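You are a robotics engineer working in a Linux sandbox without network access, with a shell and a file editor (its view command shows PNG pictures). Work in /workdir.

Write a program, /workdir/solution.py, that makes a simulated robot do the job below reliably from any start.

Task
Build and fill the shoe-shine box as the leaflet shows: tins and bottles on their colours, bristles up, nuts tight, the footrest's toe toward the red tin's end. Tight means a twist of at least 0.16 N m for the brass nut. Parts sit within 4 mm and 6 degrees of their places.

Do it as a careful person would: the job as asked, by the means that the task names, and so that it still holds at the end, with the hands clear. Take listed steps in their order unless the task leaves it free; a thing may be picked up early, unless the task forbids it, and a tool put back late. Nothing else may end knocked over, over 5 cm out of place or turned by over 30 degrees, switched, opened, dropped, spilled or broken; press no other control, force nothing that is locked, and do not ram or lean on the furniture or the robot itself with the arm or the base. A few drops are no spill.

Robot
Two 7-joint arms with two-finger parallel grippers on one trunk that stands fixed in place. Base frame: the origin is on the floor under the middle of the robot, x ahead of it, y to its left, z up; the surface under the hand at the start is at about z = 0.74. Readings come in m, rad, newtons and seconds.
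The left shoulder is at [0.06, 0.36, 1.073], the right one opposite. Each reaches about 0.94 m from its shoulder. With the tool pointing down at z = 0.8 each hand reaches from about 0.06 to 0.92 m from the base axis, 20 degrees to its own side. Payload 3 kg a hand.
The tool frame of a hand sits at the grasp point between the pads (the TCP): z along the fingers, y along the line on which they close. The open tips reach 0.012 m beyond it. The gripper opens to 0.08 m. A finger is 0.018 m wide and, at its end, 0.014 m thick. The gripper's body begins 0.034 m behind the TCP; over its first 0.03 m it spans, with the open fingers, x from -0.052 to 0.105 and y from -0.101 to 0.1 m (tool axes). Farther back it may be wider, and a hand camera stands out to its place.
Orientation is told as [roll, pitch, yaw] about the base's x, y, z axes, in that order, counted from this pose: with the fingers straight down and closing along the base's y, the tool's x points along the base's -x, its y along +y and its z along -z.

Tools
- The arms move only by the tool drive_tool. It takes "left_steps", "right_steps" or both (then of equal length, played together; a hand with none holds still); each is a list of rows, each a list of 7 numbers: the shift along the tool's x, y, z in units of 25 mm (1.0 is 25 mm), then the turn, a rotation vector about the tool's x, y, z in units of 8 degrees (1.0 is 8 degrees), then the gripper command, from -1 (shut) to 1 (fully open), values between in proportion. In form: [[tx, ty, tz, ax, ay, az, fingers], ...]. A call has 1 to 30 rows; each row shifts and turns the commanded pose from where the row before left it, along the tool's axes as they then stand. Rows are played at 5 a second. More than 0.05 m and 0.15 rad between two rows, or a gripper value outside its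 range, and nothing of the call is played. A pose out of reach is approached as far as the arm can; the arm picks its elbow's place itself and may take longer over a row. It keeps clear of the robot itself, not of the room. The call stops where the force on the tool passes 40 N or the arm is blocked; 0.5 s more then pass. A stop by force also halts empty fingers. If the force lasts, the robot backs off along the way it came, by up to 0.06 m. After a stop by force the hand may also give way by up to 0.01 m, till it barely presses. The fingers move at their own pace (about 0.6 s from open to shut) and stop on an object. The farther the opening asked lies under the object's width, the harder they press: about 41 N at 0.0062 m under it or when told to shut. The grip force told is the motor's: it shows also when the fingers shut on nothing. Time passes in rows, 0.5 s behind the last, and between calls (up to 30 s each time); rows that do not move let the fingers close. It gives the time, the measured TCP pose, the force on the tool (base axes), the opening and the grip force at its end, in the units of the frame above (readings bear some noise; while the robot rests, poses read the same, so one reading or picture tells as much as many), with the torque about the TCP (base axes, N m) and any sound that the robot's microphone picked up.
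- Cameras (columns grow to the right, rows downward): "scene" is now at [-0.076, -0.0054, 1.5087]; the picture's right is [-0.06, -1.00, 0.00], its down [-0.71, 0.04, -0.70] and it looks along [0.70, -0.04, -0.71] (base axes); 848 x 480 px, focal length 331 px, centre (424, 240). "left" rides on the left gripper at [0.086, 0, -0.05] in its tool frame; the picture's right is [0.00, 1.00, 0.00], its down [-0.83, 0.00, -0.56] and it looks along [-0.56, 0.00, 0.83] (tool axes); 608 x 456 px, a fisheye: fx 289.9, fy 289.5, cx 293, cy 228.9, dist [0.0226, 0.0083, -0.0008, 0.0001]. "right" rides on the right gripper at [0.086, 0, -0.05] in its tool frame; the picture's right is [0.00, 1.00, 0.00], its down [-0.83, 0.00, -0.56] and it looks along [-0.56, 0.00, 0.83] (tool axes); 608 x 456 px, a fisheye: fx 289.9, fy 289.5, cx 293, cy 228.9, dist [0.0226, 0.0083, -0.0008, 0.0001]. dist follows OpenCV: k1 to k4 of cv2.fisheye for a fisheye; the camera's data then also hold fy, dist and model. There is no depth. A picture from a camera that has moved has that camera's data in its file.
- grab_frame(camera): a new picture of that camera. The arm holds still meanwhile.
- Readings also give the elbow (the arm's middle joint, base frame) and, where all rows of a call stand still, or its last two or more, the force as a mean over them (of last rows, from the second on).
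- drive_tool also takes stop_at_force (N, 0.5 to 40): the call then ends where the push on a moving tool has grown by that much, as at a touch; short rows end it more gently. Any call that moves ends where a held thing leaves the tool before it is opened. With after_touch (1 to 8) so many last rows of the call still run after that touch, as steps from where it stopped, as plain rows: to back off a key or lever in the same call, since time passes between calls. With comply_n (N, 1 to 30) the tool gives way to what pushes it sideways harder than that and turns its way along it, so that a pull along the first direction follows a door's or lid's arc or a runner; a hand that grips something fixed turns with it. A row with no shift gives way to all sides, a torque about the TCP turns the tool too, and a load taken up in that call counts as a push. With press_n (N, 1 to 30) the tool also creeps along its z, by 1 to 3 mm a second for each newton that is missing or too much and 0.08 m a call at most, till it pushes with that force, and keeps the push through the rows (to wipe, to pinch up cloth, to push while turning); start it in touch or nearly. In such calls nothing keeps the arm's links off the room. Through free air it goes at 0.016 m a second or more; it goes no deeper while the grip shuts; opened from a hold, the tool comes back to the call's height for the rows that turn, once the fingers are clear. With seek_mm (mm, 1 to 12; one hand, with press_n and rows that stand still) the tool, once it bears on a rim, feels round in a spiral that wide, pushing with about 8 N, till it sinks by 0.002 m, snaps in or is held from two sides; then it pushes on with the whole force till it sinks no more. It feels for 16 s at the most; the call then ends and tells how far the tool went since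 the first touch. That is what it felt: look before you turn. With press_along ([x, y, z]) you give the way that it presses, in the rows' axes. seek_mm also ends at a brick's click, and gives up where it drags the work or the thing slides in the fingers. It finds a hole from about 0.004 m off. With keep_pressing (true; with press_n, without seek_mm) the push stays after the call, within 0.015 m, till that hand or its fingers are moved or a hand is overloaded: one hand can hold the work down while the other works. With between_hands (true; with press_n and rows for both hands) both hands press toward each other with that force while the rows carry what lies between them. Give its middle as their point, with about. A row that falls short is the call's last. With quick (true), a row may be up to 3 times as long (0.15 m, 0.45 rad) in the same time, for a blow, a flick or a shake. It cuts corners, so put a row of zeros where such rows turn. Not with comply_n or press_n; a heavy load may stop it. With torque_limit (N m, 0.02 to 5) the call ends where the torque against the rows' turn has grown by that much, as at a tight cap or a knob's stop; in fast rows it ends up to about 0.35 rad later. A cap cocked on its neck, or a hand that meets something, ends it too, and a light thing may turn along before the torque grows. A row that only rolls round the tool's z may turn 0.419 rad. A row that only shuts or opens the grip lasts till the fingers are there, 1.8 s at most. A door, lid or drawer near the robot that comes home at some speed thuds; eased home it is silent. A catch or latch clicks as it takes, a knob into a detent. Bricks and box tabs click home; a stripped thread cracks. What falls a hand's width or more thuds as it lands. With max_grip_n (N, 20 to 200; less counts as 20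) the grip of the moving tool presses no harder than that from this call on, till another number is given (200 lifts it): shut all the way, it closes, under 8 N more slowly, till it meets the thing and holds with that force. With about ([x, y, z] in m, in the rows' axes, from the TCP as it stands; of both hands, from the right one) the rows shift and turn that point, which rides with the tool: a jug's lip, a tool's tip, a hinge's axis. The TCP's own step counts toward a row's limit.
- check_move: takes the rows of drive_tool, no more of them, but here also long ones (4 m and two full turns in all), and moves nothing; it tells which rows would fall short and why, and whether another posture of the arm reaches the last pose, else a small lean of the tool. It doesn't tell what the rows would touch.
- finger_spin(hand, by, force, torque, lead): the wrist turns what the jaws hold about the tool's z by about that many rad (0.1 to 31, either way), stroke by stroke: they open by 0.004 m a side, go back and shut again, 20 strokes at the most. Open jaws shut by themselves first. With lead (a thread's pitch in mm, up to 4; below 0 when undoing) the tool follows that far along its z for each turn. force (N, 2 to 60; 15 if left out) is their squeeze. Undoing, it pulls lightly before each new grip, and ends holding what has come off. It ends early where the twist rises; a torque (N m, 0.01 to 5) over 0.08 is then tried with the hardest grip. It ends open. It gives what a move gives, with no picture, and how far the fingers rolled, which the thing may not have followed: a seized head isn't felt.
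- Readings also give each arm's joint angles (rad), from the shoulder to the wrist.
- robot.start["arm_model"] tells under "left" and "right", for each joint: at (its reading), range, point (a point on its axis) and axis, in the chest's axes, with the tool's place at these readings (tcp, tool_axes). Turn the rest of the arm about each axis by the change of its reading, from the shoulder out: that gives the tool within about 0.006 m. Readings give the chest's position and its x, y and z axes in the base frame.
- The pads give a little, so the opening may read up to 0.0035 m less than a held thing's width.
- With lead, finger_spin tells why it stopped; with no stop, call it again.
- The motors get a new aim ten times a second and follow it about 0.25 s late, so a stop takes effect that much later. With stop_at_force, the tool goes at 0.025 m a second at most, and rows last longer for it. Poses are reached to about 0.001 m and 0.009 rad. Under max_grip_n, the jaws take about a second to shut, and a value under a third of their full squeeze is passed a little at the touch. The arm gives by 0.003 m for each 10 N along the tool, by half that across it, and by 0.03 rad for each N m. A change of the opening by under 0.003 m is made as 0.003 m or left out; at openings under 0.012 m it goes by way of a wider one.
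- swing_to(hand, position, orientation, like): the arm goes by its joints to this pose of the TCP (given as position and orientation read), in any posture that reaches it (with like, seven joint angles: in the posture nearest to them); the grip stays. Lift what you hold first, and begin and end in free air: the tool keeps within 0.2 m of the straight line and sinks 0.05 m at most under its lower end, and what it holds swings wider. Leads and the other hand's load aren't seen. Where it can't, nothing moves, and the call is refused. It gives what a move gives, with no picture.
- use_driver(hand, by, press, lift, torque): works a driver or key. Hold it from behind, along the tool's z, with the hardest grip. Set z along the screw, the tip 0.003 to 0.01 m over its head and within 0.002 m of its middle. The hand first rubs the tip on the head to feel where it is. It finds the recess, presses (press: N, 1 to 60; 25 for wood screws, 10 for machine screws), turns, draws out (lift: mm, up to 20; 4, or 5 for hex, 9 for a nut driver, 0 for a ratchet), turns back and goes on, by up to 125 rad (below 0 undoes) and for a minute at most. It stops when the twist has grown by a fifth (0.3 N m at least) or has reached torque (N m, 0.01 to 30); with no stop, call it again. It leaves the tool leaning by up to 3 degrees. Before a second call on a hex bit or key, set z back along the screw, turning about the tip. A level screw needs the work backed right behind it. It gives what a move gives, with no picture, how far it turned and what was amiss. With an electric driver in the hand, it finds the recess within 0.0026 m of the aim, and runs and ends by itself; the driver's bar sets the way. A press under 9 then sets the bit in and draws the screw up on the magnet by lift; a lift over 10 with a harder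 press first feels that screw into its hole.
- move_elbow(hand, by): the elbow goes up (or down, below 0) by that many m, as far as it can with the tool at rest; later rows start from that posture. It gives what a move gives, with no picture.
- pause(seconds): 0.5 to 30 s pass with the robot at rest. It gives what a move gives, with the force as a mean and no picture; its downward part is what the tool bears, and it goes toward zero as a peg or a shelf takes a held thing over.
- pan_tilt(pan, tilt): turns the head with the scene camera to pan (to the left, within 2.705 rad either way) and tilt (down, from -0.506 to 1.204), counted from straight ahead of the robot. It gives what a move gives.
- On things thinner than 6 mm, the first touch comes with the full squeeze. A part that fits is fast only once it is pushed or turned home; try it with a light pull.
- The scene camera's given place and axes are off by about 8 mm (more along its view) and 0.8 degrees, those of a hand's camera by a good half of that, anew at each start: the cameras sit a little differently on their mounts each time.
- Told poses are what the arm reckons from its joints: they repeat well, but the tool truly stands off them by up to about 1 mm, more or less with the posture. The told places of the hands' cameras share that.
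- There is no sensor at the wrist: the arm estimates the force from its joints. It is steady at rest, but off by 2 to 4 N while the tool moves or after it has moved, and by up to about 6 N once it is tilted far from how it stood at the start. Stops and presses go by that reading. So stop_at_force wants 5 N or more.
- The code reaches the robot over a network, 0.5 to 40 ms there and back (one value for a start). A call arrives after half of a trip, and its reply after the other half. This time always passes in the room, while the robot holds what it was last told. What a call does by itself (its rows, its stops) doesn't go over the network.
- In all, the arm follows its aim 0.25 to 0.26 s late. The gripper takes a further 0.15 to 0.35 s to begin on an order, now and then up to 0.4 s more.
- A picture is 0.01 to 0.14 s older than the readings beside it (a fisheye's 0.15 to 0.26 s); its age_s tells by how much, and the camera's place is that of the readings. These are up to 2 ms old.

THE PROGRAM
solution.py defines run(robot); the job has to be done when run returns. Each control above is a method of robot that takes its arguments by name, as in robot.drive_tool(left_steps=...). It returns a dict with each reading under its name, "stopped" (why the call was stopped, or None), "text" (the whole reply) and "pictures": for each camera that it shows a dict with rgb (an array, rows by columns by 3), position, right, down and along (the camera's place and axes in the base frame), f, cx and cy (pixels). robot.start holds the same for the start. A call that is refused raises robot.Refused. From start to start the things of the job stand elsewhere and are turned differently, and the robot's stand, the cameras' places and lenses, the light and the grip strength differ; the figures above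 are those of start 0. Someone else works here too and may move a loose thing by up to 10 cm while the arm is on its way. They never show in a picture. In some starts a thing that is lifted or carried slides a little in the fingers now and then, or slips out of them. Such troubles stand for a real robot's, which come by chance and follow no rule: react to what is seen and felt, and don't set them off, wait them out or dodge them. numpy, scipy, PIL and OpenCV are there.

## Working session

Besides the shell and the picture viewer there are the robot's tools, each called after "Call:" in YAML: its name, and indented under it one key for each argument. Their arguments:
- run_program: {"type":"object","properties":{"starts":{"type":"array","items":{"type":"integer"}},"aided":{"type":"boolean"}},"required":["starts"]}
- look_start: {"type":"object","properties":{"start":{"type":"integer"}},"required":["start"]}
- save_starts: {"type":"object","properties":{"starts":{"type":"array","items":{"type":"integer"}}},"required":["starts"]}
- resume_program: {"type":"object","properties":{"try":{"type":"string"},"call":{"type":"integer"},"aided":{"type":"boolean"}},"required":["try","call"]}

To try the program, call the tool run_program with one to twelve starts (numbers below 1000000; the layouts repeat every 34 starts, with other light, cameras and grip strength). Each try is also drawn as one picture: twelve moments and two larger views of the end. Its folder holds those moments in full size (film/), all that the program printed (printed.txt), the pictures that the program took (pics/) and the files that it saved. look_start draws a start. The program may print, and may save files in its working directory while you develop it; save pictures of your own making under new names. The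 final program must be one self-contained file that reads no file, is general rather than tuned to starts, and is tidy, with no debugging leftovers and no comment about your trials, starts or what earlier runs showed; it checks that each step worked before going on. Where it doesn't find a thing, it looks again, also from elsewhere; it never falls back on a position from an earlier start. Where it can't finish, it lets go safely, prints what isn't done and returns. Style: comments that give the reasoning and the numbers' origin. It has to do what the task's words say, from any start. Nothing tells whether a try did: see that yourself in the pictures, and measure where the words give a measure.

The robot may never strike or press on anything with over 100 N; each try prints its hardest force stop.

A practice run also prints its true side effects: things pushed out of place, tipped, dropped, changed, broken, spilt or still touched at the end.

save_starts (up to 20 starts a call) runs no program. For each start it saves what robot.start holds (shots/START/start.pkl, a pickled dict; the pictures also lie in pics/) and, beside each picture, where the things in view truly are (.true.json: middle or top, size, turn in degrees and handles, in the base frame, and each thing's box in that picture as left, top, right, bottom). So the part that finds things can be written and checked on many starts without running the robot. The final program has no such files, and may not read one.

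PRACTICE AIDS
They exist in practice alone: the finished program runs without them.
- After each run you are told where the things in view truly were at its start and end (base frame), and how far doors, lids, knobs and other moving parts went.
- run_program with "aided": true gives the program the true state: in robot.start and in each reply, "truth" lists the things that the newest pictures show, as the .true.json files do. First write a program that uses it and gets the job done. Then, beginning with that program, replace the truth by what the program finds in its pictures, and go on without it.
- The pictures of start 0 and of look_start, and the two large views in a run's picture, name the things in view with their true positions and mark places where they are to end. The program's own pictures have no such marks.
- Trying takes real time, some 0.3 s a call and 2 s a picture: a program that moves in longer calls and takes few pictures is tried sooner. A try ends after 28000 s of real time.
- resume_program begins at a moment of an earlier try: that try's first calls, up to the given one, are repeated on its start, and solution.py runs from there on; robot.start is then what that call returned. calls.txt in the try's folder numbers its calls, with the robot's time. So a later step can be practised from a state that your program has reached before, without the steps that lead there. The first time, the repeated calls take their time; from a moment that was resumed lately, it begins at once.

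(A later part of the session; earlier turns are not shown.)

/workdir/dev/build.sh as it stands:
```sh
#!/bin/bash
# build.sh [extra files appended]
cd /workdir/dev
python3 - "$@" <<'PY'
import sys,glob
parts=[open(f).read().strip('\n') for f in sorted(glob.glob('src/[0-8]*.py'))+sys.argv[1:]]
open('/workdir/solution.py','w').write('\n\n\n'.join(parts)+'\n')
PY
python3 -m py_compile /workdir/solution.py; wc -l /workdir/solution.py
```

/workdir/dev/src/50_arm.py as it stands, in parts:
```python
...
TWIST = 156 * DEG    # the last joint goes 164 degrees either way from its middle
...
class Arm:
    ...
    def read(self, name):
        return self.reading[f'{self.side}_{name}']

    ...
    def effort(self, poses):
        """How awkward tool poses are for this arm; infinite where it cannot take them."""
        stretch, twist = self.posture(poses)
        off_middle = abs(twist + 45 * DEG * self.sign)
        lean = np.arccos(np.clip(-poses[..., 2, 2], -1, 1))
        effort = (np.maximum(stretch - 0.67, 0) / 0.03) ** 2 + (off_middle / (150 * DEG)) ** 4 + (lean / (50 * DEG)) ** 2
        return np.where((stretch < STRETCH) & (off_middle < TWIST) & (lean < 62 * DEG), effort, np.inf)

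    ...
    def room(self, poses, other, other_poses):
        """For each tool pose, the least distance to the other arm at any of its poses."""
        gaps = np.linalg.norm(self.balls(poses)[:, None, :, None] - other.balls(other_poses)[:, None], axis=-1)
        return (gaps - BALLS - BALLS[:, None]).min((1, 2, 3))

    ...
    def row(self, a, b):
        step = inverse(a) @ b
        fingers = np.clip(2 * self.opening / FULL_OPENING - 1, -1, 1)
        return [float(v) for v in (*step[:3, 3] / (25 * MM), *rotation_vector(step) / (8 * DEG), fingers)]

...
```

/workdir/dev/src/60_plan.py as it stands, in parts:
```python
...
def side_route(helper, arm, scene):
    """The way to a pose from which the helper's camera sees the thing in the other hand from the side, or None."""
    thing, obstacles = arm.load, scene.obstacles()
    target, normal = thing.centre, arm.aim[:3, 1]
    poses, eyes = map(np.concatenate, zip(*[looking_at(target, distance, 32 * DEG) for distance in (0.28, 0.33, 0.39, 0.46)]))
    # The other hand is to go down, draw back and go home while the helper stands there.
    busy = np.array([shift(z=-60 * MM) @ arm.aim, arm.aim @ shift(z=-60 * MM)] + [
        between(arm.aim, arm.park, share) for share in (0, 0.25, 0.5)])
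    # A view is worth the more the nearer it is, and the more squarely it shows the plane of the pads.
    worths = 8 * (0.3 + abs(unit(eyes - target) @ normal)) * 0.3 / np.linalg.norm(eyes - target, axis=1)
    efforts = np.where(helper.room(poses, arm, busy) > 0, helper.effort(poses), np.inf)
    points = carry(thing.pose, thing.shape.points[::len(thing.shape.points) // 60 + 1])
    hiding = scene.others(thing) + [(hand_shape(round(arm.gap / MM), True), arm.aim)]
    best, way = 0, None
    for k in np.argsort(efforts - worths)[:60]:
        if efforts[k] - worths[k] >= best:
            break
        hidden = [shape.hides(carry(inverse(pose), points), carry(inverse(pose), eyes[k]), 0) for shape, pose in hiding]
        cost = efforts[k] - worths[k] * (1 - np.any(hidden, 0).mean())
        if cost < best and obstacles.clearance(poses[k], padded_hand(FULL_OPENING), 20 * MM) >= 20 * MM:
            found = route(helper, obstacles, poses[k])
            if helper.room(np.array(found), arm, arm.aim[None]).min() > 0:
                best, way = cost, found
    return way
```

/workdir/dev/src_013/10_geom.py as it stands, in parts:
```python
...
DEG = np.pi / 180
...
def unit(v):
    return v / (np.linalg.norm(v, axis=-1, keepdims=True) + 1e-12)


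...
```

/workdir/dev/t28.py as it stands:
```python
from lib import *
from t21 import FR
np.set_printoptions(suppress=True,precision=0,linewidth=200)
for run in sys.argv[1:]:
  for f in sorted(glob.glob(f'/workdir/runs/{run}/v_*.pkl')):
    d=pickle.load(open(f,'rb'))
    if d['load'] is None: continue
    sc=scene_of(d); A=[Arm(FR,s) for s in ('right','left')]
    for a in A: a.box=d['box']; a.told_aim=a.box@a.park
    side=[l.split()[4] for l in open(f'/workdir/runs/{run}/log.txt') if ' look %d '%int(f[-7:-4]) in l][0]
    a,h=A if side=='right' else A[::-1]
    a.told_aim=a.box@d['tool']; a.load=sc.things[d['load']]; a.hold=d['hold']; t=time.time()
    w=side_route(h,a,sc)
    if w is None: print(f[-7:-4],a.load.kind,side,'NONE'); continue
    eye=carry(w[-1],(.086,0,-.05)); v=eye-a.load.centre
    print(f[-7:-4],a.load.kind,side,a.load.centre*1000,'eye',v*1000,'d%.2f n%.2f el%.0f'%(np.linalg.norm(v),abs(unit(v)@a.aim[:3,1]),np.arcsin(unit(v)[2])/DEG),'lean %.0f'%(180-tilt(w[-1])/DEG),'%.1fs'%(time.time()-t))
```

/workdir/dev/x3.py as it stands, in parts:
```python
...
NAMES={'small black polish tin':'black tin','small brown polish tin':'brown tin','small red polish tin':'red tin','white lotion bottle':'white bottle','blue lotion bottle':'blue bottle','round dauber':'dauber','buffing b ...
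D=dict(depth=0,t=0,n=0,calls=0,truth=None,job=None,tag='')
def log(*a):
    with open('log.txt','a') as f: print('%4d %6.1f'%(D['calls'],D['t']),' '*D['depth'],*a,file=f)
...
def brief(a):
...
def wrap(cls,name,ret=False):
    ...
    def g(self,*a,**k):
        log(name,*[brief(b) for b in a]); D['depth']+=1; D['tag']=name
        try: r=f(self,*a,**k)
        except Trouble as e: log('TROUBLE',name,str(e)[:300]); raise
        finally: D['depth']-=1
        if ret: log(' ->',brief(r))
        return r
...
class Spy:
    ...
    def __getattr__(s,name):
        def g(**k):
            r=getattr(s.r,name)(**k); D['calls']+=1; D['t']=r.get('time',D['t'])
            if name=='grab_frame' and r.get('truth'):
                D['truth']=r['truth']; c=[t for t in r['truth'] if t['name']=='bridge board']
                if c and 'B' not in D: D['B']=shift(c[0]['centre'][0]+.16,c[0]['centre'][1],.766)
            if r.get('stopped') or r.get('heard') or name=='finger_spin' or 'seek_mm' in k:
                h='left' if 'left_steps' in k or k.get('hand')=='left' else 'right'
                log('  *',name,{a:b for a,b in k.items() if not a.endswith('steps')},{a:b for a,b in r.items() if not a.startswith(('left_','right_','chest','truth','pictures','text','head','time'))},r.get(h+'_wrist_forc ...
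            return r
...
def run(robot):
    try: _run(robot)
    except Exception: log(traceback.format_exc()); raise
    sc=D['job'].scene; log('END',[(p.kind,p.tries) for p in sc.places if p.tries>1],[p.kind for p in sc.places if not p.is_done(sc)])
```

```bash
cd /workdir/dev; python3 - <<'EOF'
def sub(f,a,b,n=1):
    s=open(f).read(); assert s.count(a)>=1,(f,a); open(f,'w').write(s.replace(a,b) if n==0 else s.replace(a,b,n))
f='src/60_plan.py'
sub(f,'''    efforts = np.where(helper.room(poses, arm, busy) > 0, helper.effort(poses), np.inf)
''','''    # From lower than 23 degrees the base shows too flat to tie the two views together.
    usable = (helper.room(poses, arm, busy) > 0) & (unit(eyes - target)[:, 2] > np.sin(23 * DEG))
    efforts = np.where(usable, helper.effort(poses), np.inf)
''')
EOF
export OMP_NUM_THREADS=1 OPENBLAS_NUM_THREADS=1; python3 t28.py 013_start22 > /tmp/o1 & python3 t21.py 0 6 12 > /tmp/o2; wait; cat /tmp/o1 /tmp/o2; ./build.sh x3.py
```

```text
014 red tin right [-37. -73.  30.] eye [-146.  252.  155.] d0.33 n0.62 el28 lean 30 0.2s
017 brown tin right [-38.   0.  31.] eye [-60. 278. 167.] d0.33 n0.72 el30 lean 30 0.2s
023 black tin right [-36.  73.  30.] eye [  1. 301. 136.] d0.33 n0.85 el24 lean 45 0.2s
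026 brush right [ 36. -66.  35.] eye [-261.  149.  136.] d0.33 n0.79 el24 lean 45 0.1s
029 dauber right [41. -1. 48.] eye [  1. 255. 115.] d0.28 n0.57 el24 lean 45 0.1s
032 blue bottle right [40. 42. 57.] eye [  1. 255. 115.] d0.28 n0.71 el24 lean 45 0.1s
038 white bottle right [-175. -205.   52.] eye [-124.  214.  131.] d0.28 n0.85 el28 lean 30 0.0s
041 white bottle left [41. 84. 56.] eye [-191. -211.  167.] d0.33 n0.84 el30 lean 30 0.1s
044 divider left [ 1.  0. 45.] eye [-261. -149.  136.] d0.33 n0.79 el24 lean 45 0.0s
047 side board right [77.  1. 73.] eye [-214.  124.  131.] d0.28 n0.77 el28 lean 30 0.1s
050 side board left [-76.   0.  74.] eye [-255.    1.  115.] d0.28 n0.91 el24 lean 45 0.0s
053 end board left [   0. -127.  124.] eye [ 128. -220.  115.] d0.28 n0.79 el24 lean 45 0.0s
056 end board left [  0. 128. 123.] eye [-127. -221.  115.] d0.28 n0.79 el24 lean 45 0.0s
059 bridge left [ -0.   1. 158.] eye [-221. -127.  115.] d0.28 n0.79 el24 lean 45 0.1s
063 nut right [   1. -128.  158.] eye [-60. 278. 167.] d0.33 n0.58 el30 lean 30 0.2s
064 nut right [   0. -127.  158.] eye [-60. 278. 167.] d0.33 n0.57 el30 lean 30 0.2s
080 nut right [-175. -190.   21.] eye [-45. 220. 168.] d0.28 n0.53 el37 lean 45 0.2s
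083 nut left [ -5. 129. 158.] eye [ -87. -271.  167.] d0.33 n0.65 el30 lean 30 0.1s
084 nut left [  0. 128. 158.] eye [  -0. -291.  155.] d0.33 n0.44 el28 lean 30 0.2s
087 footrest right [ -1.  -3. 159.] eye [-252.  146.  155.] d0.33 n0.76 el28 lean 30 0.2s
0 [ 0.655 -0.04 ] 59s max 35 dauber:r 3.2 t94 g[-7, 0, 7] l105 via[-125. -368.] t94 | dauber:r 4.6 t94 g[-8, 0, 42] l45
6 [ 0.705 -0.14 ] 4s max 0 footrest:r 6.1 t57 g[-33, 0, 40] l40
12 [ 0.755 -0.14 ] 11s max 6 white bottle:r 3.3 t49 g[4, 0, 33] l90 via[ -86. -320.] t90 | white bottle:r 4.0 t90 g[-4, 0, 69] l40
2114 /workdir/solution.py
```

```bash
cd /workdir/dev; python3 - <<'EOF'
f='x3.py'; s=open(f).read()
s=s.replace("D['t']=r.get('time',D['t'])\n","D['t']=r.get('time',D['t'])\n            if D['t']>MAXT or D['trouble']>MAXTROUBLE: raise Enough()\n")
s=s.replace("D=dict(depth=0,","MAXT,MAXTROUBLE=2400,7\nclass Enough(BaseException): pass\nD=dict(trouble=0,depth=0,")
s=s.replace("log(name,*[brief(b) for b in a]); D['depth']+=1;","log(name,*[brief(b) for b in a]); D['trouble']+=name in('recover','hunt'); D['depth']+=1;")
s=s.replace("    except Exception: log(","    except Enough: log('ENOUGH'); print('cut short')\n    except Exception: log(")
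open(f,'w').write(s)
EOF
./build.sh x3.py
```

```text
2118 /workdir/solution.py
```

Call:
run_program:
  starts: [40,46,61,49]
  aided: true

```text
start 40: the program ran to its end; ended at 2262 s after 874 calls; force stops 0; side effects: none; picture: runs/014_start40/film.png
truly, at the start (base frame, m): side board middle [0.59, 0.16, 0.773], turned -90.0 degrees; end board middle [0.71, 0.115, 0.821], turned -90.0 degrees; side board middle [0.64, 0.16, 0.773], turned -90.0 degrees; end board middle [0.795, 0.215, 0.821], turned -90.0 degrees; pale divider middle [0.54, 0.16, 0.768], turned -90.0 degrees; small black polish tin middle [0.63, -0.336, 0.763], turned -37.0 degrees; small brown polish tin middle [0.615, -0.443, 0.763], turned -90.0 degrees; small red polish tin middle [0.589, -0.552, 0.763], turned -62.0 degrees; white lotion bottle middle [0.832, -0.311, 0.791], turned 85.0 degrees; blue lotion bottle middle [0.719, -0.563, 0.791], turned 83.0 degrees; round dauber middle [0.836, -0.571, 0.781], turned 12.0 degrees; buffing brush middle [0.8, -0.442, 0.768], turned -111.0 degrees; bridge board middle [0.545, -0.14, 0.769], turned -90.0 degrees; cast footrest middle [0.736, -0.453, 0.769], turned -92.0 degrees; brass nut middle [0.561, -0.366, 0.76], turned 7.0 degrees; brass nut middle [0.547, -0.425, 0.76], turned -3.0 degrees
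truly, at the end (base frame, m): side board middle [0.781, -0.14, 0.788], turned -90.0 degrees; end board middle [0.706, -0.268, 0.836], turned 180.0 degrees; side board middle [0.629, -0.141, 0.788], turned -90.0 degrees; end board middle [0.705, -0.012, 0.836], turned 0.0 degrees; pale divider middle [0.706, -0.14, 0.783], turned -90.0 degrees; small black polish tin middle [0.668, -0.066, 0.778], turned -15.0 degrees; small brown polish tin middle [0.669, -0.139, 0.778], turned -69.0 degrees; small red polish tin middle [0.668, -0.212, 0.778], turned -16.0 degrees; white lotion bottle middle [0.746, -0.051, 0.806], turned 154.0 degrees; blue lotion bottle middle [0.747, -0.097, 0.806], turned 117.0 degrees; round dauber middle [0.746, -0.14, 0.796], turned 118.0 degrees; buffing brush middle [0.742, -0.206, 0.783], turned -90.0 degrees; bridge board middle [0.705, -0.139, 0.884], turned -90.0 degrees; cast footrest middle [0.705, -0.141, 0.902], turned -90.0 degrees; brass nut middle [0.706, -0.268, 0.899], turned 67.0 degrees; brass nut middle [0.705, -0.012, 0.899], turned 0.0 degrees
Not done: brown tin.

start 46: the program ran to its end; ended at 1509 s after 610 calls; force stops 0; side effects: none; picture: runs/014_start46/film.png
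truly, at the start (base frame, m): side board middle [0.64, 0.16, 0.773], turned -90.0 degrees; end board middle [0.76, 0.115, 0.821], turned -90.0 degrees; side board middle [0.69, 0.16, 0.773], turned -90.0 degrees; end board middle [0.845, 0.215, 0.821], turned -90.0 degrees; pale divider middle [0.59, 0.16, 0.768], turned -90.0 degrees; small black polish tin middle [0.564, -0.462, 0.763], turned -43.0 degrees; small brown polish tin middle [0.592, -0.378, 0.763], turned 156.0 degrees; small red polish tin middle [0.665, -0.531, 0.763], turned -90.0 degrees; white lotion bottle middle [0.928, -0.309, 0.776], turned -107.0 degrees; blue lotion bottle middle [0.631, -0.456, 0.791], turned -16.0 degrees; round dauber middle [0.884, -0.361, 0.781], turned -177.0 degrees; buffing brush middle [0.837, -0.446, 0.768], turned 1.0 degrees; bridge board middle [0.595, -0.14, 0.769], turned -90.0 degrees; cast footrest middle [0.828, -0.574, 0.775], turned -10.0 degrees; brass nut middle [0.821, -0.361, 0.76], turned 10.0 degrees; brass nut middle [0.59, -0.54, 0.763], turned -90.0 degrees
truly, at the end (base frame, m): side board middle [0.831, -0.141, 0.788], turned -90.0 degrees; end board middle [0.756, -0.267, 0.836], turned 180.0 degrees; side board middle [0.679, -0.141, 0.788], turned -90.0 degrees; end board middle [0.755, -0.012, 0.836], turned 0.0 degrees; pale divider middle [0.756, -0.14, 0.783], turned -90.0 degrees; small black polish tin middle [0.718, -0.066, 0.778], turned 68.0 degrees; small brown polish tin middle [0.718, -0.138, 0.778], turned 158.0 degrees; small red polish tin middle [0.718, -0.212, 0.778], turned -80.0 degrees; white lotion bottle middle [0.796, -0.051, 0.806], turned -139.0 degrees; blue lotion bottle middle [0.797, -0.097, 0.806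], turned -27.0 degrees; round dauber middle [0.796, -0.14, 0.796], turned -104.0 degrees; buffing brush middle [0.792, -0.207, 0.783], turned 90.0 degrees; bridge board middle [0.755, -0.139, 0.884], turned -90.0 degrees; cast footrest middle [0.755, -0.141, 0.902], turned -90.0 degrees; brass nut middle [0.755, -0.012, 0.899], turned 33.0 degrees; brass nut middle [0.756, -0.267, 0.899], turned -97.0 degrees
The box is built and filled.

start 61: the program ran to its end; ended at 1160 s after 622 calls; force stops 1, the hardest at 49 N; side effects: none; picture: runs/014_start61/film.png
truly, at the start (base frame, m): side board middle [0.64, 0.21, 0.773], turned -90.0 degrees; end board middle [0.76, 0.165, 0.821], turned -90.0 degrees; side board middle [0.69, 0.21, 0.773], turned -90.0 degrees; end board middle [0.845, 0.265, 0.821], turned -90.0 degrees; pale divider middle [0.59, 0.21, 0.768], turned -90.0 degrees; small black polish tin middle [0.542, -0.345, 0.76], turned -87.0 degrees; small brown polish tin middle [0.665, -0.393, 0.763], turned -90.0 degrees; small red polish tin middle [0.674, -0.514, 0.763], turned -127.0 degrees; white lotion bottle middle [0.938, -0.362, 0.754], turned -91.0 degrees; blue lotion bottle middle [0.827, -0.391, 0.791], turned 144.0 degrees; round dauber middle [0.559, -0.447, 0.781], turned -8.0 degrees; buffing brush middle [0.84, -0.465, 0.768], turned -90.0 degrees; bridge board middle [0.595, -0.09, 0.769], turned -90.0 degrees; cast footrest middle [0.755, -0.431, 0.778], turned -90.0 degrees; brass nut middle [0.613, -0.331, 0.76], turned -64.0 degrees; brass nut middle [0.8, -0.311, 0.76], turned -165.0 degrees
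truly, at the end (base frame, m): side board middle [0.831, -0.09, 0.788], turned -90.0 degrees; end board middle [0.761, 0.169, 0.821], turned -90.0 degrees; side board middle [0.679, -0.091, 0.788], turned -90.0 degrees; end board middle [0.845, 0.265, 0.821], turned -90.0 degrees; pale divider middle [0.755, -0.09, 0.783], turned -90.0 degrees; small black polish tin middle [0.719, -0.017, 0.778], turned -9.0 degrees; small brown polish tin middle [0.718, -0.089, 0.778], turned -116.0 degrees; small red polish tin middle [0.718, -0.163, 0.778], turned -89.0 degrees; white lotion bottle middle [0.797, -0.002, 0.806], turned -49.0 degrees; blue lotion bottle middle [0.795, -0.047, 0.806], turned 120.0 degrees; round dauber middle [0.796, -0.09, 0.796], turned 27.0 degrees; buffing brush middle [0.793, -0.155, 0.783], turned -90.0 degrees; bridge board middle [0.595, -0.09, 0.769], turned -90.0 degrees; cast footrest middle [0.755, -0.431, 0.778], turned -90.0 degrees; brass nut middle [0.613, -0.331, 0.76], turned -64.0 degrees; brass nut middle [0.8, -0.311, 0.76], turned -165.0 degrees
Trying again: the fingers met something on their way to the brown tin.
Trying again: the fingers met something on their way to the end board.
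Trying again: the left arm was stopped: stopped in row 18 (left hand): the force on the tool passed its limit at 49 N (the readings are from after the stop) (hand on the other arm); the commanded pose is now the measured one.
Trying again: the hand does not get to where the end board goes.
Trying again: the fingers met something on their way to the end board.
cut short

start 49: the program ran to its end; ended at 1444 s after 587 calls; force stops 0; side effects: none; picture: runs/014_start49/film.png
truly, at the start (base frame, m): side board middle [0.64, 0.16, 0.773], turned -90.0 degrees; end board middle [0.76, 0.115, 0.821], turned -90.0 degrees; side board middle [0.69, 0.16, 0.773], turned -90.0 degrees; end board middle [0.845, 0.215, 0.821], turned -90.0 degrees; pale divider middle [0.59, 0.16, 0.768], turned -90.0 degrees; small black polish tin middle [0.578, -0.349, 0.763], turned 104.0 degrees; small brown polish tin middle [0.665, -0.443, 0.763], turned -90.0 degrees; small red polish tin middle [0.665, -0.531, 0.763], turned -90.0 degrees; white lotion bottle middle [0.874, -0.365, 0.791], turned -85.0 degrees; blue lotion bottle middle [0.824, -0.395, 0.791], turned -33.0 degrees; round dauber middle [0.882, -0.473, 0.781], turned 73.0 degrees; buffing brush middle [0.845, -0.548, 0.768], turned 72.0 degrees; bridge board middle [0.595, -0.14, 0.769], turned -90.0 degrees; cast footrest middle [0.755, -0.481, 0.778], turned -90.0 degrees; brass nut middle [0.605, -0.434, 0.76], turned -145.0 degrees; brass nut middle [0.607, -0.578, 0.76], turned -66.0 degrees
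truly, at the end (base frame, m): side board middle [0.832, -0.141, 0.788], turned -90.0 degrees; end board middle [0.756, -0.268, 0.836], turned -180.0 degrees; side board middle [0.68, -0.139, 0.788], turned -90.0 degrees; end board middle [0.755, -0.012, 0.836], turned 0.0 degrees; pale divider middle [0.756, -0.141, 0.783], turned -90.0 degrees; small black polish tin middle [0.719, -0.066, 0.778], turned 125.0 degrees; small brown polish tin middle [0.719, -0.139, 0.778], turned -56.0 degrees; small red polish tin middle [0.719, -0.212, 0.778], turned -47.0 degrees; white lotion bottle middle [0.797, -0.052, 0.806], turned -41.0 degrees; blue lotion bottle middle [0.797, -0.097, 0.806], turned -42.0 degrees; round dauber middle [0.796, -0.14, 0.796], turned 50.0 degrees; buffing brush middle [0.793, -0.206, 0.783], turned -90.0 degrees; bridge board middle [0.756, -0.139, 0.884], turned -90.0 degrees; cast footrest middle [0.756, -0.142, 0.902], turned -89.0 degrees; brass nut middle [0.755, -0.012, 0.899], turned -132.0 degrees; brass nut middle [0.756, -0.268, 0.899], turned -42.0 degrees
The box is built and filled.
```

```bash
cd /workdir/dev; cat > lg.sh <<'EOF'
#!/bin/bash
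# lg.sh run from to
awk -v a=${2:-0} -v b=${3:-99999} '$2>=a && $2<=b' /workdir/runs/$1/log.txt | sed -e "s/(\(right\|left\) hand): the force on the tool changed.*got\"//; s/, \"\(left\|right\) joints allow[^]]*\]//; s/{'stop_at_force': \([0-9]*\)} {'stopped': \"stopped in/F\1/; s/{'hand.*'force': 20}//; s/{'press_n[^}]*}/SEEK/; s/the twist at the wrist rose to the torque asked for/TWIST/; s/; the commanded pose is now the measured one//g; s/, 'stopped in row[^}]*}/}/; s/  */ /g; s/\[ /[/g" | cut -c1-${W:-170}
EOF
W=200 ./lg.sh 014_start61 60 | grep -v " look \| base " | head -230
```

```text
 41 69.3 found black tin [-207.9 -255.2 -15.3] t24.0 y-72.8 0.70 err[0.7 -0.5 0.5] T25 Y-87.0
 41 69.3 found brown tin [-88.7 -302.3 -14. ] t0.1 y-0.1 0.66 err[1.3 0.7 -0.2] T0 Y-90.0
 41 69.3 found red tin [-79.7 -423.3 -14. ] t0.0 y-0.1 0.65 err[1.3 0.7 -0.2] T0 Y-127.0
 41 69.3 found white bottle [143.3 -271.4 -10.9] t90.7 y89.3 0.84 err[-1.4 0.2 0.6] T90 Y-91.0
 41 69.3 found blue bottle [73.2 -300.5 -14. ] t0.2 y-0.7 0.78 err[1.1 0.5 -0.6] T0 Y144.0
 41 69.3 found dauber [-194.8 -357.5 -14. ] t0.1 y-0.3 0.58 err[1.2 -0.5 -0.8] T0 Y-8.0
 41 69.3 found brush [86.9 -374.9 -14. ] t0.1 y-89.7 0.65 err[1.8 0. 0.2] T0 Y-90.0
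 41 69.3 found nut [-140.8 -240.9 -14. ] t0.0 y0.0 0.77 err[1.2 0.1 0. ] T0 Y-64.0
 41 69.3 found nut [45.7 -220.4 -13.9] t0.0 y0.1 0.77 err[0.7 0.6 0.1] T0 Y-165.0
 41 69.3 found footrest [1.3 -339.4 0.3] t0.2 y-89.9 0.83 err[1.3 -0. -1. ] T0 Y-90.0
 41 69.3 search took 78 leaflet [182.4 6.8 -21.5] t0.1 y3.5
 41 69.3 carry red tin right c0.7 g[0. 0. 21.] l-0 place
 44 104.1 refit red tin 0.54 d[0.2 -0.5 0. ] a0.1 err[1.6 0.2 -0.2] T0 Y-127.0
 44 104.1 refit brown tin 0.63 d[0.4 -0.4 -0. ] a0.1 err[1.7 0.3 -0.2] T0 Y-90.0
 44 104.1 refit footrest 0.70 d[0.6 -0.3 0.9] a0.5 err[1.9 -0.4 -0.1] T0 Y-90.0
 48 111.8 set_down right [-37. -73. 0.] t0.0 y75.0 P:red tin
 49 117.2 side 0.1s [-133.1 93.2 184.2] t150.0 y120.0
 54 125.8 hold red tin 2 0.42 [0.8 -0.7 0.1] [0.1 -1.1 -0. ] before err[-1.4 1. -0.4] after err[-0.9 0.3 -0.5] T0 Y-88.0
 54 125.8 lower right [-36.7 -72.3 0.2] t0.1 y75.0 0.0070
 62 138.2 * drive_tool F7 row 8 } [1.5, -0.7, 0.9] 0.0505
 62 138.2 -> 0.0008
 69 144.1 refit red tin P 0.42 d[0.2 -0. -0.5] a0.1 err[-0.1 -0.1 -0.4] T0 Y-89.0
 69 144.1 carry brown tin right c0.7 g[0. 0. 21.] l-0 place
 73 156.8 refit brown tin 0.62 d[-0.5 -0.2 0. ] a0.1 err[1.2 0.1 -0.2] T0 Y-90.0
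 73 156.8 refit dauber 0.63 d[0.4 0.4 0.1] a0.1 err[1.7 -0. -0.7] T0 Y-8.0
 73 156.8 refit nut 0.67 d[-0.1 -0.3 0.1] a0.0 err[1.2 -0.2 0.1] T0 Y-64.0
 73 156.8 refit footrest 0.68 d[-0.7 -0.1 0. ] a0.3 err[1.2 -0.4 -0. ] T0 Y-90.0
 75 160.8 * drive_tool F8 row 8 } [1.5, 0.8, 1.1] 0.0614
 75 160.8 TROUBLE carry the fingers met something on their way to the brown tin
 75 160.8 recover
 79 165.5 hunt brown tin 0.2700
 79 165.5 review [-88.8 -302.9 -0. ] 0.1450 0.2700
 89 183.2 refit black tin 0.69 d[0.2 0.1 -0.2] a1.4 err[1. -0.3 0.3] T25 Y-87.0
 89 183.2 refit dauber 0.76 d[-0.3 0.3 -0.1] a0.0 err[1.3 0.2 -0.8] T0 Y-8.0
 89 183.2 refit nut 0.82 d[0. 0.3 -0.1] a0.0 err[1.2 0.1 0. ] T0 Y-64.0
 89 183.2 refit nut 0.86 d[0.2 -0.5 -0. ] a0.0 err[0.8 0.1 0.1] T0 Y-165.0
 89 183.2 refit footrest 0.80 d[-0.2 -0.1 -0.9] a0.3 err[0.9 -0.6 -0.9] T0 Y-90.0
 89 183.2 found brown tin [-146.3 -296.8 -13.9] t0.1 y-0.1 0.71 err[0.8 0.2 -0.2] T0 Y-91.0
 89 183.2 search took 2 leaflet [182.4 6.8 -21.5] t0.1 y3.5
 89 183.2 carry brown tin right c0.7 g[0. 0. 21.] l-0 place
 92 192.8 refit brown tin 0.62 d[-0.3 -0.5 0. ] a0.0 err[0.5 -0.3 -0.2] T0 Y-91.0
 92 192.8 refit black tin 0.66 d[-0.9 -0.1 -0. ] a0.2 err[0.1 -0.4 0.3] T25 Y-87.0
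 92 192.8 refit dauber 0.62 d[-0.1 -0.7 0. ] a0.2 err[1.2 -0.5 -0.8] T0 Y-8.0
 92 192.8 refit nut 0.67 d[-0.2 -1.2 0.1] a0.0 err[0.9 -1.1 0.1] T0 Y-64.0
 96 200.5 set_down right [-36.1 0.3 0.4] t0.1 y64.4 P:brown tin
 97 205.5 side 0.2s [-131.4 166. 184.1] t150.0 y120.0
 102 213.4 hold brown tin 2 0.36 [-0.1 -0.3 0.2] [-0. -1. 0.] before err[-0.8 -0.2 0.1] after err[-0.4 -0.2 -0.1] T0 Y-116.0
 102 213.4 lower right [-37.3 0.5 0.2] t0.1 y64.4 0.0070
 104 217.8 * drive_tool F7 row 8 } [0.1, 0.1, 1.4] 0.0508
 104 217.8 -> 0.0005
 111 223.5 refit brown tin P 0.31 d[-0.8 0.4 -0.3] a0.4 err[-0.2 -0.1 -1. ] T0 Y-116.0
 111 223.5 review [-212.9 -255.4 -5.7] 0.0700 0.1900
 122 249.3 refit black tin 0.76 d[0.3 -0.7 0.1] a1.0 err[0.4 -1.2 0.4] T25 Y-87.0
 122 249.3 carry black tin right c1.0 g[0. 0. 21.] l-0 place
 126 260.4 refit black tin 0.70 d[0.2 -0.3 -0.3] a2.1 err[0.6 -1.4 0.1] T25 Y-87.0
 126 260.4 refit dauber 0.72 d[-1.8 0.9 -0. ] a0.0 err[-0.7 0.4 -0.8] T0 Y-8.0
 126 260.4 refit nut 0.69 d[-1.2 0.2 -0.1] a0.0 err[-0.3 -0.9 0. ] T0 Y-64.0
 130 268.3 set_down right [-37.2 72.5 1.3] t0.1 y77.2 P:black tin
 131 274.0 side 0.1s [-133.2 238.8 185.6] t150.0 y120.0
 136 281.2 hold black tin 2 0.46 [1.9 -0.3 -0.5] [0.1 -0.6 0. ] before err[-1.3 1.5 -1. ] after err[-1.4 -0.3 -0.5] T2 Y-9.0
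 136 281.2 lower right [-37.6 73.4 0. ] t0.0 y77.1 0.0070
 142 290.9 * drive_tool F7 row 8 } [-0.1, 1.4, 1.7] 0.0505
 142 290.9 -> 0.0017
 149 296.8 refit black tin P 0.58 d[0.1 -0.7 -1.3] a0.2 err[-0.9 0.1 -0.8] T0 Y-9.0
 149 296.8 carry brush right c2.2 g[0. 0. 17.] l-0 place
 153 309.9 refit brush 0.56 d[-0.4 1.4 0.4] a0.4 err[1.4 1.5 0.7] T0 Y-90.0
 153 309.9 refit blue bottle 0.72 d[0.2 0.9 0. ] a0.1 err[1.3 1.4 -0.6] T0 Y144.0
 153 309.9 refit footrest 0.71 d[0.8 0.3 1.1] a0.6 err[1.7 -0.2 0.2] T0 Y-90.0
 157 317.1 set_down right [36.6 -66. -0.1] t0.1 y90.1 P:brush
 158 322.5 side 0.2s [-127. 63.1 166.3] t135.0 y-172.2
 163 331.4 hold brush 2 0.35 [1.3 -0.4 -1. ] [-0.1 -0.1 -0.1] before err[-0.6 1.5 -0.1] after err[-0.2 0.2 0.8] T0 Y-90.0
 163 331.4 lower right [36.8 -65.9 0.3] t0.0 y90.1 0.0070
 171 344.0 * drive_tool F7 row 8 } [0.2, 0.2, 1.1] 0.027
 171 344.0 -> 0.0016
 178 349.6 refit brush P 0.41 d[-0.1 0.1 0.8] a0.4 err[-0.9 -0.6 2.3] T0 Y-90.0
 178 349.6 carry dauber right c0.1 g[-0. 0. 42.] l-10 place
 182 363.4 refit dauber 0.73 d[1.8 -0.8 -0. ] a0.1 err[1.1 -0.4 -0.8] T0 Y-8.0
 187 371.9 set_down right [40.9 -0.3 0.7] t0.2 y58.6 P:dauber
 188 378.3 side 0.2s [-54.6 166.4 202.5] t150.0 y120.0
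 193 386.9 hold dauber 2 0.25 [0.2 -0.2 -0.2] [0.2 0.3 -0.1] before err[-0.9 1.1 -1.2] after err[-0.9 0.7 -1. ] T0 Y27.0
 193 386.9 lower right [40.7 -0.1 0.2] t0.2 y58.6 0.0070
 201 399.4 * drive_tool F7 row 8 } [0.1, -0.4, 2.0] 0.0152
 201 399.4 -> 0.0014
 208 405.4 refit dauber P 0.55 d[-0.6 -0.5 -0.1] a0.2 err[-1.2 -0.4 -0.5] T0 Y27.0
 208 405.4 carry blue bottle right c0.4 g[0. 0. 69.] l-10 place
 212 418.2 refit blue bottle 0.76 d[-0.6 -0.7 0. ] a0.2 err[0.7 0.7 -0.6] T0 Y144.0
 212 418.2 refit nut 0.74 d[-0.1 0.3 0.1] a0.0 err[0.7 0.4 0.2] T0 Y-165.0
 212 418.2 refit footrest 0.67 d[-0.6 0.1 0.3] a0.2 err[1.1 -0.1 0.5] T0 Y-90.0
 217 426.9 set_down right [40.5 43.1 0. ] t0.1 y26.9 P:blue bottle
 218 432.7 side 0.2s [41.3 235.4 212.2] t150.0 y90.0
 223 441.4 hold blue bottle 2 0.33 [0.2 -0.3 -0.4] [0.3 -1.1 -0.1] before err[-1. 0.5 -0.7] after err[-0.5 0.3 -0.4] T0 Y121.0
 223 441.4 lower right [40.6 42.9 0.1] t0.1 y26.9 0.0070
 229 451.5 * drive_tool F7 row 8 } [-0.3, -0.6, 1.3] 0.022
 229 451.5 -> 0.0012
 236 457.3 refit blue bottle P 0.55 d[-0.9 0.1 -1. ] a0.1 err[-0.5 0.3 -1.4] T0 Y120.0
 236 457.3 review [181.6 -271.8 -11.4] 0.0700 0.1900
 246 498.3 refit white bottle 0.79 d[1.3 0.7 -0.2] a0.6 err[-0.1 0.9 0.3] T90 Y-91.0
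 246 498.3 carry white bottle right c5.1 g[4. 0. 14.] l115 via [-63.3 -212.2 -0.1] t90.0 y80.0
 250 526.8 refit white bottle 0.74 d[0.3 -0. 0.2] a1.2 err[0.2 0.9 0.5] T90 Y-91.0
 250 526.8 refit nut None 
 254 533.9 set_down right [-63.3 -212.2 -0.1] t90.0 y80.0 None
 255 540.2 side 0.0s [-206.3 46.2 212.9] t135.0 y157.8
 260 548.8 hold white bottle 2 0.44 [-0.6 -0.4 -0.6] [0.2 0. -0.6] before err[-0.7 -0.2 -0. ] after err[0. 0.5 0.3] T91 Y170.0
 260 548.8 lower right [-63.3 -212.2 -0.1] t90.0 y80.0 0.0160
 268 562.1 * drive_tool F7 row 12 } [1.3, 1.2, 0.6] 0.027
 268 562.1 -> 0.0002
 275 567.8 refit white bottle 0.73 d[0.3 -0.8 0.3] a0.7 err[0.7 0.2 0.6] T90 Y169.0
 275 567.8 review [-70.3 -250.8 0.6] 0.0700 0.1900
 286 599.9 refit white bottle 0.76 d[0.3 0.5 -0.7] a1.5 err[0.9 0.6 -0.1] T90 Y169.0
 286 599.9 carry white bottle right c1.6 g[4. 0. 47.] l95 via [-76.6 -190. -0.1] t90.0 y0.0
 289 614.0 refit white bottle 0.67 d[-0.2 -1.1 1. ] a1.9 err[0.7 -0.5 0.9] T90 Y169.0
 289 614.0 refit nut 0.62 d[1.5 0.4 0.1] a0.0 err[1.3 -0.5 0.1] T0 Y-64.0
 289 614.0 refit nut 0.71 d[-0.3 -0.7 0. ] a0.0 err[0.5 -0.3 0.2] T0 Y-165.0
 289 614.0 refit footrest 0.70 d[-1. -0.7 -0.2] a0.7 err[0.1 -0.8 0.3] T0 Y-90.0
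 293 620.9 set_down right [-76.6 -190. -0.1] t90.0 y0.0 None
 294 624.9 side 0.2s [-84.8 16.4 158.9] t135.0 y127.8
 300 634.9 hold white bottle 2 0.46 [-0.4 -0.3 -0.5] [0. -0.6 -0.6] before err[-1.1 -0.1 0.7] after err[-0.6 -0.4 1.3] T92 Y91.0
 300 634.9 lower right [-76.6 -190. -0.1] t90.0 y0.0 0.0160
 303 641.5 * drive_tool F7 row 12 } [-0.3, 0.3, 1.7] 0.0267
 303 641.5 -> 0.0010
 310 647.2 refit white bottle 0.60 d[1.4 0.3 -0.2] a1.3 err[0.5 -0.6 0.7] T90 Y90.0
 310 647.2 review [-113.5 -189.6 0.7] 0.0700 0.1900
 322 674.8 refit white bottle 0.75 d[0.5 0.1 -0.7] a1.0 err[1. -0.6 -0. ] T90 Y90.0
 322 674.8 refit nut 0.76 d[-0.7 0.4 -0.1] a0.0 err[0.6 -0.1 0. ] T0 Y-64.0
 322 674.8 carry white bottle right c3.5 g[-4. 0. 69.] l-45 via [-85. -190. -14.] t0.0 y30.0
 325 686.2 refit white bottle 0.74 d[-0.2 -0.3 1.4] a2.1 err[0.8 -0.9 1.4] T90 Y90.0
 329 693.2 set_down right [-85. -190. -14.] t0.0 y30.0 None
 330 699.6 side 0.1s [-115.9 -49.5 188.2] t150.0 y123.7
 336 710.2 hold white bottle 2 0.30 [-0.9 -0.3 1.1] [-0. -0.4 0.1] before err[-2.4 -1.3 1.5] after err[-0.8 -0.6 1.4] T3 Y-51.0
 336 710.2 lower right [-85. -190. -14.] t0.0 y30.0 0.0160
 340 718.0 * drive_tool F7 row 12 } [-0.3, 0.0, 1.0] 0.0208
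 340 718.0 -> 0.0019
 347 723.7 refit white bottle 0.57 d[-1.1 -0.4 -1. ] a0.2 err[-0.2 0.1 0.3] T0 Y-51.0
 347 723.7 carry white bottle right c0.7 g[0. 0. 69.] l-20 place
 352 736.3 refit white bottle 0.61 d[-0.5 -1. -0.6] a0.2 err[-0.8 -0.9 -0.3] T0 Y-51.0
 357 744.7 set_down right [40.9 88.7 0.8] t0.0 y46.2 P:white bottle
 358 750.1 side 0.3s [-54.9 254.9 213.5] t150.0 y120.0
 363 757.8 hold white bottle 2 0.40 [-0.4 -0.2 1. ] [0.2 -0.8 -0.2] before err[-2.9 -0.3 -0.5] after err[-1.9 0.4 -1.3] T1 Y-49.0
 363 757.8 lower right [40.2 89. -0.1] t0.2 y46.3 0.0070
 367 765.0 * drive_tool F7 row 8 } [0.4, 0.0, 1.4] 0.0217
 367 765.0 -> 0.0009
 374 771.0 refit white bottle P 0.65 d[-0.2 -1. -0.4] a0.3 err[-1.4 0.5 -1. ] T0 Y-49.0
 374 771.0 carry divider right c1.5 g[-30. 0. 33.] l-0 place
 378 782.8 refit divider 0.79 d[-1.8 -0.5 0. ] a0.0 err[-1.8 -0.5 -0.5] T0 Y-90.0
 378 782.8 refit side board 0.75 d[-1.7 -0.5 0.2] a0.3 err[-1.7 -0.5 0.2] T0 Y-90.0
 378 782.8 refit side board 0.76 d[-1.9 -0.5 0.2] a0.2 err[-1.9 -0.5 0.2] T0 Y-90.0
 383 791.1 set_down right [-0.5 0.9 0.1] t0.1 y90.1 P:divider
 384 796.5 side 0.1s [-124.5 107.8 152.8] t135.0 y-172.2
 389 805.0 hold divider 2 0.62 [-0.5 -0.6 0.7] [-0.2 0.2 0.2] before err[-1.4 -0.1 0.7] after err[-0.8 0.3 -0.2] T1 Y-90.0
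 389 805.0 lower right [-0.2 0.6 -0.1] t0.1 y90.1 0.0160
 396 812.6 hold divider 2 0.61 [-0.1 -0.1 -0.6] [0. 0.2 0.1] before err[-0.2 1. -0.9] after err[-0.1 1. -0.5] T1 Y-90.0
 397 815.4 * drive_tool F7 row 6 } [0.0, -0.4, 0.6] 0.005
 397 815.4 -> 0.0009
 404 821.2 refit divider P 0.98 d[-0.3 -0.4 -0.1] a0.4 err[0.2 1. -0.1] T0 Y-90.0
 404 821.2 carry side board right c2.5 g[-60. 0. 38.] l-10 place
 408 833.9 refit side board 0.86 d[0.2 0.1 -0.1] a0.1 err[-1.5 -0.5 0.1] T0 Y-90.0
 408 833.9 refit side board 0.68 d[0.1 0.7 0.2] a0.2 err[-1.8 0.2 0.3] T0 Y-90.0
 408 833.9 refit end board 0.74 d[-1.2 0.4 0. ] a0.2 err[-1.2 0.4 0. ] T0 Y-90.0
 412 841.1 set_down right [76. 0.9 0.2] t0.0 y90.0 P:side board
 413 847.5 side 0.0s [-51.9 74.3 207.7] t150.0 y150.0
 418 856.5 hold side board 2 0.61 [-0.6 -0.7 0.4] [-0.1 0.5 0.5] before err[-1.3 -0.4 0.8] after err[-0.1 0.1 -0. ] T0 Y-90.0
 418 856.5 lower right [75.8 0.7 0.9] t0.2 y90.0 0.0420
 430 871.0 hold side board 2 0.60 [-0.4 -0.4 0.4] [0.3 0.2 0. ] before err[-0.1 0.5 -0.3] after err[0.5 0.9 -0.8] T0 Y-90.0
 431 876.4 * drive_tool F7 row 19 } [0.0, 1.4, 1.6] 0.0053
 431 876.4 -> 0.0006
 438 882.3 refit side board P 0.57 d[-0.7 0.6 -0.6] a0.3 err[-0. 0.1 -0.4] T0 Y-90.0
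 438 882.3 carry side board left c1.4 g[-45. 0. 38.] l-10 place
 442 896.4 refit side board 0.73 d[1.8 0.2 0.1] a0.2 err[-0. 0.4 0.4] T0 Y-90.0
 442 896.4 refit end board 0.77 d[0.8 -0.3 -0. ] a0.2 err[-0.4 0.1 0. ] T0 Y-90.0
 447 904.9 set_down left [-76.3 0.5 0.4] t0.2 y-89.9 P:side board
 448 909.9 side 0.0s [-238.4 -30.2 186.7] t135.0 y142.2
 453 918.2 hold side board 2 0.52 [-0.4 0.2 1.9] [-0.4 -0.2 0.3] before err[-0.1 -0. 1. ] after err[0.2 -0.8 -0.7] T0 Y-90.0
 453 918.2 lower left [-75.9 -0.1 0.1] t0.1 y-90.0 0.0420
 465 932.5 hold side board 2 0.53 [-0.4 -0.1 0.4] [0. 0.2 0. ] before err[0.3 0.1 0. ] after err[0.2 -0.2 -0.5] T0 Y-90.0
 466 937.9 * drive_tool F7 row 19 } [3.0, -0.5, -0.3] 0.0053
 466 937.9 -> 0.0002
 473 943.5 refit side board P 0.57 d[-0.2 0.4 0. ] a0.8 err[0.1 -0.1 -0.7] T0 Y-90.0
 473 943.5 carry end board right c4.9 g[-45. 0. 106.] l-30 place
 478 955.8 refit end board 0.74 d[-0.4 0.2 0.1] a0.4 err[-0.8 0.3 0.1] T0 Y-90.0
 487 963.8 TROUBLE carry the fingers met something on their way to the end board
 487 963.8 recover
 491 968.9 hunt end board 0.2700
 491 968.9 review [4.2 255.3 0. ] 0.1450 0.2700
 500 977.3 refit end board 0.53 d[-1.8 -0.6 0.1] a0.5 err[-1.8 -0.6 0.1] T0 Y-90.0
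 500 977.3 found end board [4.7 256.6 -13.8] t0.2 y90.1 0.70 err[-0.4 1.4 0.2] T0 Y-90.0
 500 977.3 search took 7 leaflet [182.4 6.8 -21.5] t0.1 y3.5
 500 977.3 carry end board left c6.2 g[-30. 0. 106.] l-40 place
 504 993.9 refit end board 0.63 d[0.7 0.8 -0.1] a0.2 err[0.3 2.2 0.1] T0 Y-90.0
 504 993.9 refit end board 0.70 d[0.5 1.1 0.2] a1.4 err[-1.4 0.5 0.3] T0 Y-90.0
 508 1001.0 set_down left [-0.5 -127.2 -0.4] t0.1 y0.0 P:end board
 510 1008.3 * drive_tool {} {'stopped': 'stopped in row 18 (left hand): the force on the tool passed its limit at 49 N (the readings are from after the stop) (hand on the other arm)', 'left hand out o
 510 1008.3 TROUBLE set_down the left arm was stopped: stopped in row 18 (left hand): the force on the tool passed its limit at 49 N (the readings are from after the stop) (hand on the other arm)
 512 1010.8 set_down left [5.3 257.1 -13.9] t0.1 y-90.0
 514 1016.7 side 0.0s [-123.8 185.3 216.8] t150.0 y-150.0
 519 1020.2 hold end board 2 0.59 [-0.8 0.2 2. ] [0.1 0.3 0.1] before err[0.3 1.7 -0.3] after err[0.4 -0.1 -1.4] T1 Y-89.0
 519 1020.2 lower left [5.3 257.1 -13.9] t0.1 y-90.0 0.0160
 527 1029.4 hold end board 2 0.54 [-0.4 -0. 0.8] [-0. 0.3 0. ] before err[0.4 -0. -0.8] after err[0.5 -0.7 -1.4] T0 Y-90.0
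 528 1032.0 -> -0.0009
 535 1038.2 refit end board 0.75 d[-0.5 -0.4 -0.2] a0.3 err[-0.2 -1.5 0. ] T0 Y-90.0
 535 1038.2 TROUBLE carry the left arm was stopped: stopped in row 18 (left hand): the force on the tool passed its limit at 49 N (the readings are from after the stop) (hand on the other arm)
 535 1038.2 recover
 543 1048.6 carry end board left c6.8 g[30. 0. 106.] l40 place
 547 1057.3 refit end board 0.63 d[-0.1 0.3 0.3] a0.3 err[-0.3 -1.2 0.3] T0 Y-90.0
 547 1057.3 refit end board 0.74 d[0.6 -1.3 0. ] a0.9 err[-0.8 -0.9 0.3] T0 Y-90.0
 551 1064.6 set_down left [-0.8 -129.5 -0.6] t0.1 y180.0 P:end board
 554 1075.6 side 0.5s None
 558 1078.5 hold end board 2 0.70 [-1.3 0. 1.5] [0.1 0.4 0. ] before err[-0. 0.1 1. ] after err[0.4 -1. -0.2] T48 Y46.0
 558 1078.5 lower left [0.3 -128.4 -0.3] t0.1 y179.9 0.0420
 565 1084.5 TROUBLE lower the hand does not get to where the end board goes
 565 1084.5 TROUBLE set_down the hand does not get to where the end board goes
 567 1087.0 set_down left [4.5 257.1 -13.7] t0.3 y90.1
 570 1097.9 side 0.0s [-123.3 182.5 214.9] t150.0 y-150.0
 575 1101.7 hold end board 2 0.50 [-0. 0.5 -0.4] [0.2 -0.5 0.2] before err[-0.4 -1.7 -1.3] after err[-0.8 -1.1 -1.3] T1 Y-90.0
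 575 1101.7 lower left [4.5 257.1 -13.7] t0.3 y90.1 0.0160
 587 1116.1 hold end board 2 0.49 [0.6 -0.1 0.2] [0. -0.4 -0.1] before err[-0.9 -0.7 -1.1] after err[-0.7 -1. -1.1] T0 Y-90.0
 588 1118.8 -> -0.0015
 595 1124.7 refit end board 0.69 d[-0.6 0.4 0.1] a0.2 err[-0.9 -0.8 0.8] T0 Y-90.0
 595 1124.7 TROUBLE carry the hand does not get to where the end board goes
 595 1124.7 recover
 603 1135.1 carry end board right c8.1 g[45. 0. 106.] l40 place
 607 1143.2 refit end board 0.75 d[-0.7 -0.5 -0.1] a0.1 err[-1.6 -1.3 0.8] T0 Y-90.0
 617 1151.6 TROUBLE carry the fingers met something on their way to the end board
 617 1151.6 recover
 621 1156.3 hunt end board 0.2700
 621 1156.3 review [4.4 257.7 0. ] 0.1450 0.2700
 622 1159.9 ENOUGH
 622 1159.9 END [('brown tin', 3), ('black tin', 2), ('white bottle', 7), ('end board', 5)] ['end board', 'end board', 'bridge', 'nut', 'nut', 'footrest']
```

```bash
cd /workdir/dev; awk '$2>=943 && $2<=1011' ../runs/014_start61/log.txt | grep -v " base \| refit " | cut -c1-900; awk '$2>=1060 && $2<=1090' ../runs/014_start61/log.txt | grep " look " ; ls ../runs/014_start61/film ../runs/014_start61/pics | head -30; sed -n 476,512p ../runs/014_start61/calls.txt
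```

```text
 473  943.5   look 99 right gap 79.4 q7 72 miss 0.5 0.5
 473  943.5  carry end board right c4.9 g[-45.   0. 106.] l-30 place
 478  955.8   look 100 right gap 22.0 q7 119 miss 0.3 0.1
 487  963.8   TROUBLE carry the fingers met something on their way to the end board
 487  963.8  recover
 491  968.9  hunt end board 0.2700
 491  968.9   review [  4.2 255.3   0. ] 0.1450 0.2700
 494  972.6    look 101 right gap 79.4 q7 114 miss 0.2 0.1
 497  975.1    look 102 right gap 79.4 q7 114 miss 0.2 0.1
 500  977.3    look 103 right gap 79.4 q7 113 miss 0.5 0.2
 500  977.3    found end board [  4.7 256.6 -13.8] t0.2 y90.1 0.70 err[-0.4  1.4  0.2] T0 Y-90.0
 500  977.3    search took 7 leaflet [182.4   6.8 -21.5] t0.1 y3.5
 500  977.3  carry end board left c6.2 g[-30.   0. 106.] l-40 place
 504  993.9   look 104 left gap 21.4 q7 -110 miss 0.5 0.2
 508 1001.0   set_down left [  -0.5 -127.2   -0.4] t0.1 y0.0 P:end board
 510 1008.3      * drive_tool {} {'stopped': 'stopped in row 18 (left hand): the force on the tool passed its limit at 49 N (the readings are from after the stop) (hand on the other arm); the commanded pose is now the measured one', 'left hand out of reach, approached as far as the arm can': 'row 18 (row 18: the arm would meet the other arm; short by 0.007 m and 0.035 rad)', "left joints allow a turn about the tool's z of": [3.84, -2.618], 'stops so far': '1, the hardest at 49 N', 'stopped in row 18 (left hand)': 'the force on the tool passed its limit at 49 N (the readings are from after the stop) (hand on the other arm); the commanded pose is now the measured one'} [-0.7, -1.6, -0.2] 0.0121
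 510 1008.3    TROUBLE set_down the left arm was stopped: stopped in row 18 (left hand): the force on the tool passed its limit at 49 N (the readings are from after the stop) (hand on the other arm); the commanded pose is now the measured one
 512 1010.8   set_down left [  5.3 257.1 -13.9] t0.1 y-90.0
 556 1077.1    look 112 left gap 12.1 q7 -43 miss 0.3 0.2
 558 1078.5    look 113 right gap 79.4 q7 119 miss 0.4 0.0
../runs/014_start61/film:
00_0s.png
01_42s.png
02_103s.png
03_152s.png
04_218s.png
05_274s.png
06_384s.png
07_480s.png
08_685s.png
09_944s.png
10_1046s.png
11_1160s.png

../runs/014_start61/pics:
000_left.json
000_left.png
000_right.json
000_right.png
000_scene.json
000_scene.png
004_scene.json
004_scene.png
008_left.json
008_left.png
011_left.json
011_left.png
015_left.json
015_left.png
018_left.json
476 954.7 s drive_tool
477 955.8 s pause
478 955.8 s grab_frame
479 957.5 s drive_tool
480 958.2 s drive_tool
481 959.0 s drive_tool
482 959.7 s drive_tool
483 960.4 s drive_tool
484 961.1 s drive_tool
485 961.9 s drive_tool
486 962.8 s drive_tool
487 963.8 s drive_tool
488 965.3 s pause
489 966.6 s drive_tool
490 968.0 s drive_tool
491 968.9 s drive_tool
492 971.6 s drive_tool
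493 972.6 s pause
494 972.6 s grab_frame
495 974.0 s drive_tool
496 975.1 s pause
497 975.1 s grab_frame
498 976.3 s drive_tool
499 977.3 s pause
500 977.3 s grab_frame
501 987.1 s drive_tool
502 992.9 s drive_tool
503 993.9 s pause
504 993.9 s grab_frame
505 995.6 s drive_tool
506 998.0 s drive_tool
507 999.3 s drive_tool
508 1001.0 s drive_tool
509 1002.4 s drive_tool
510 1008.3 s drive_tool
511 1009.9 s pause
512 1010.8 s drive_tool
```

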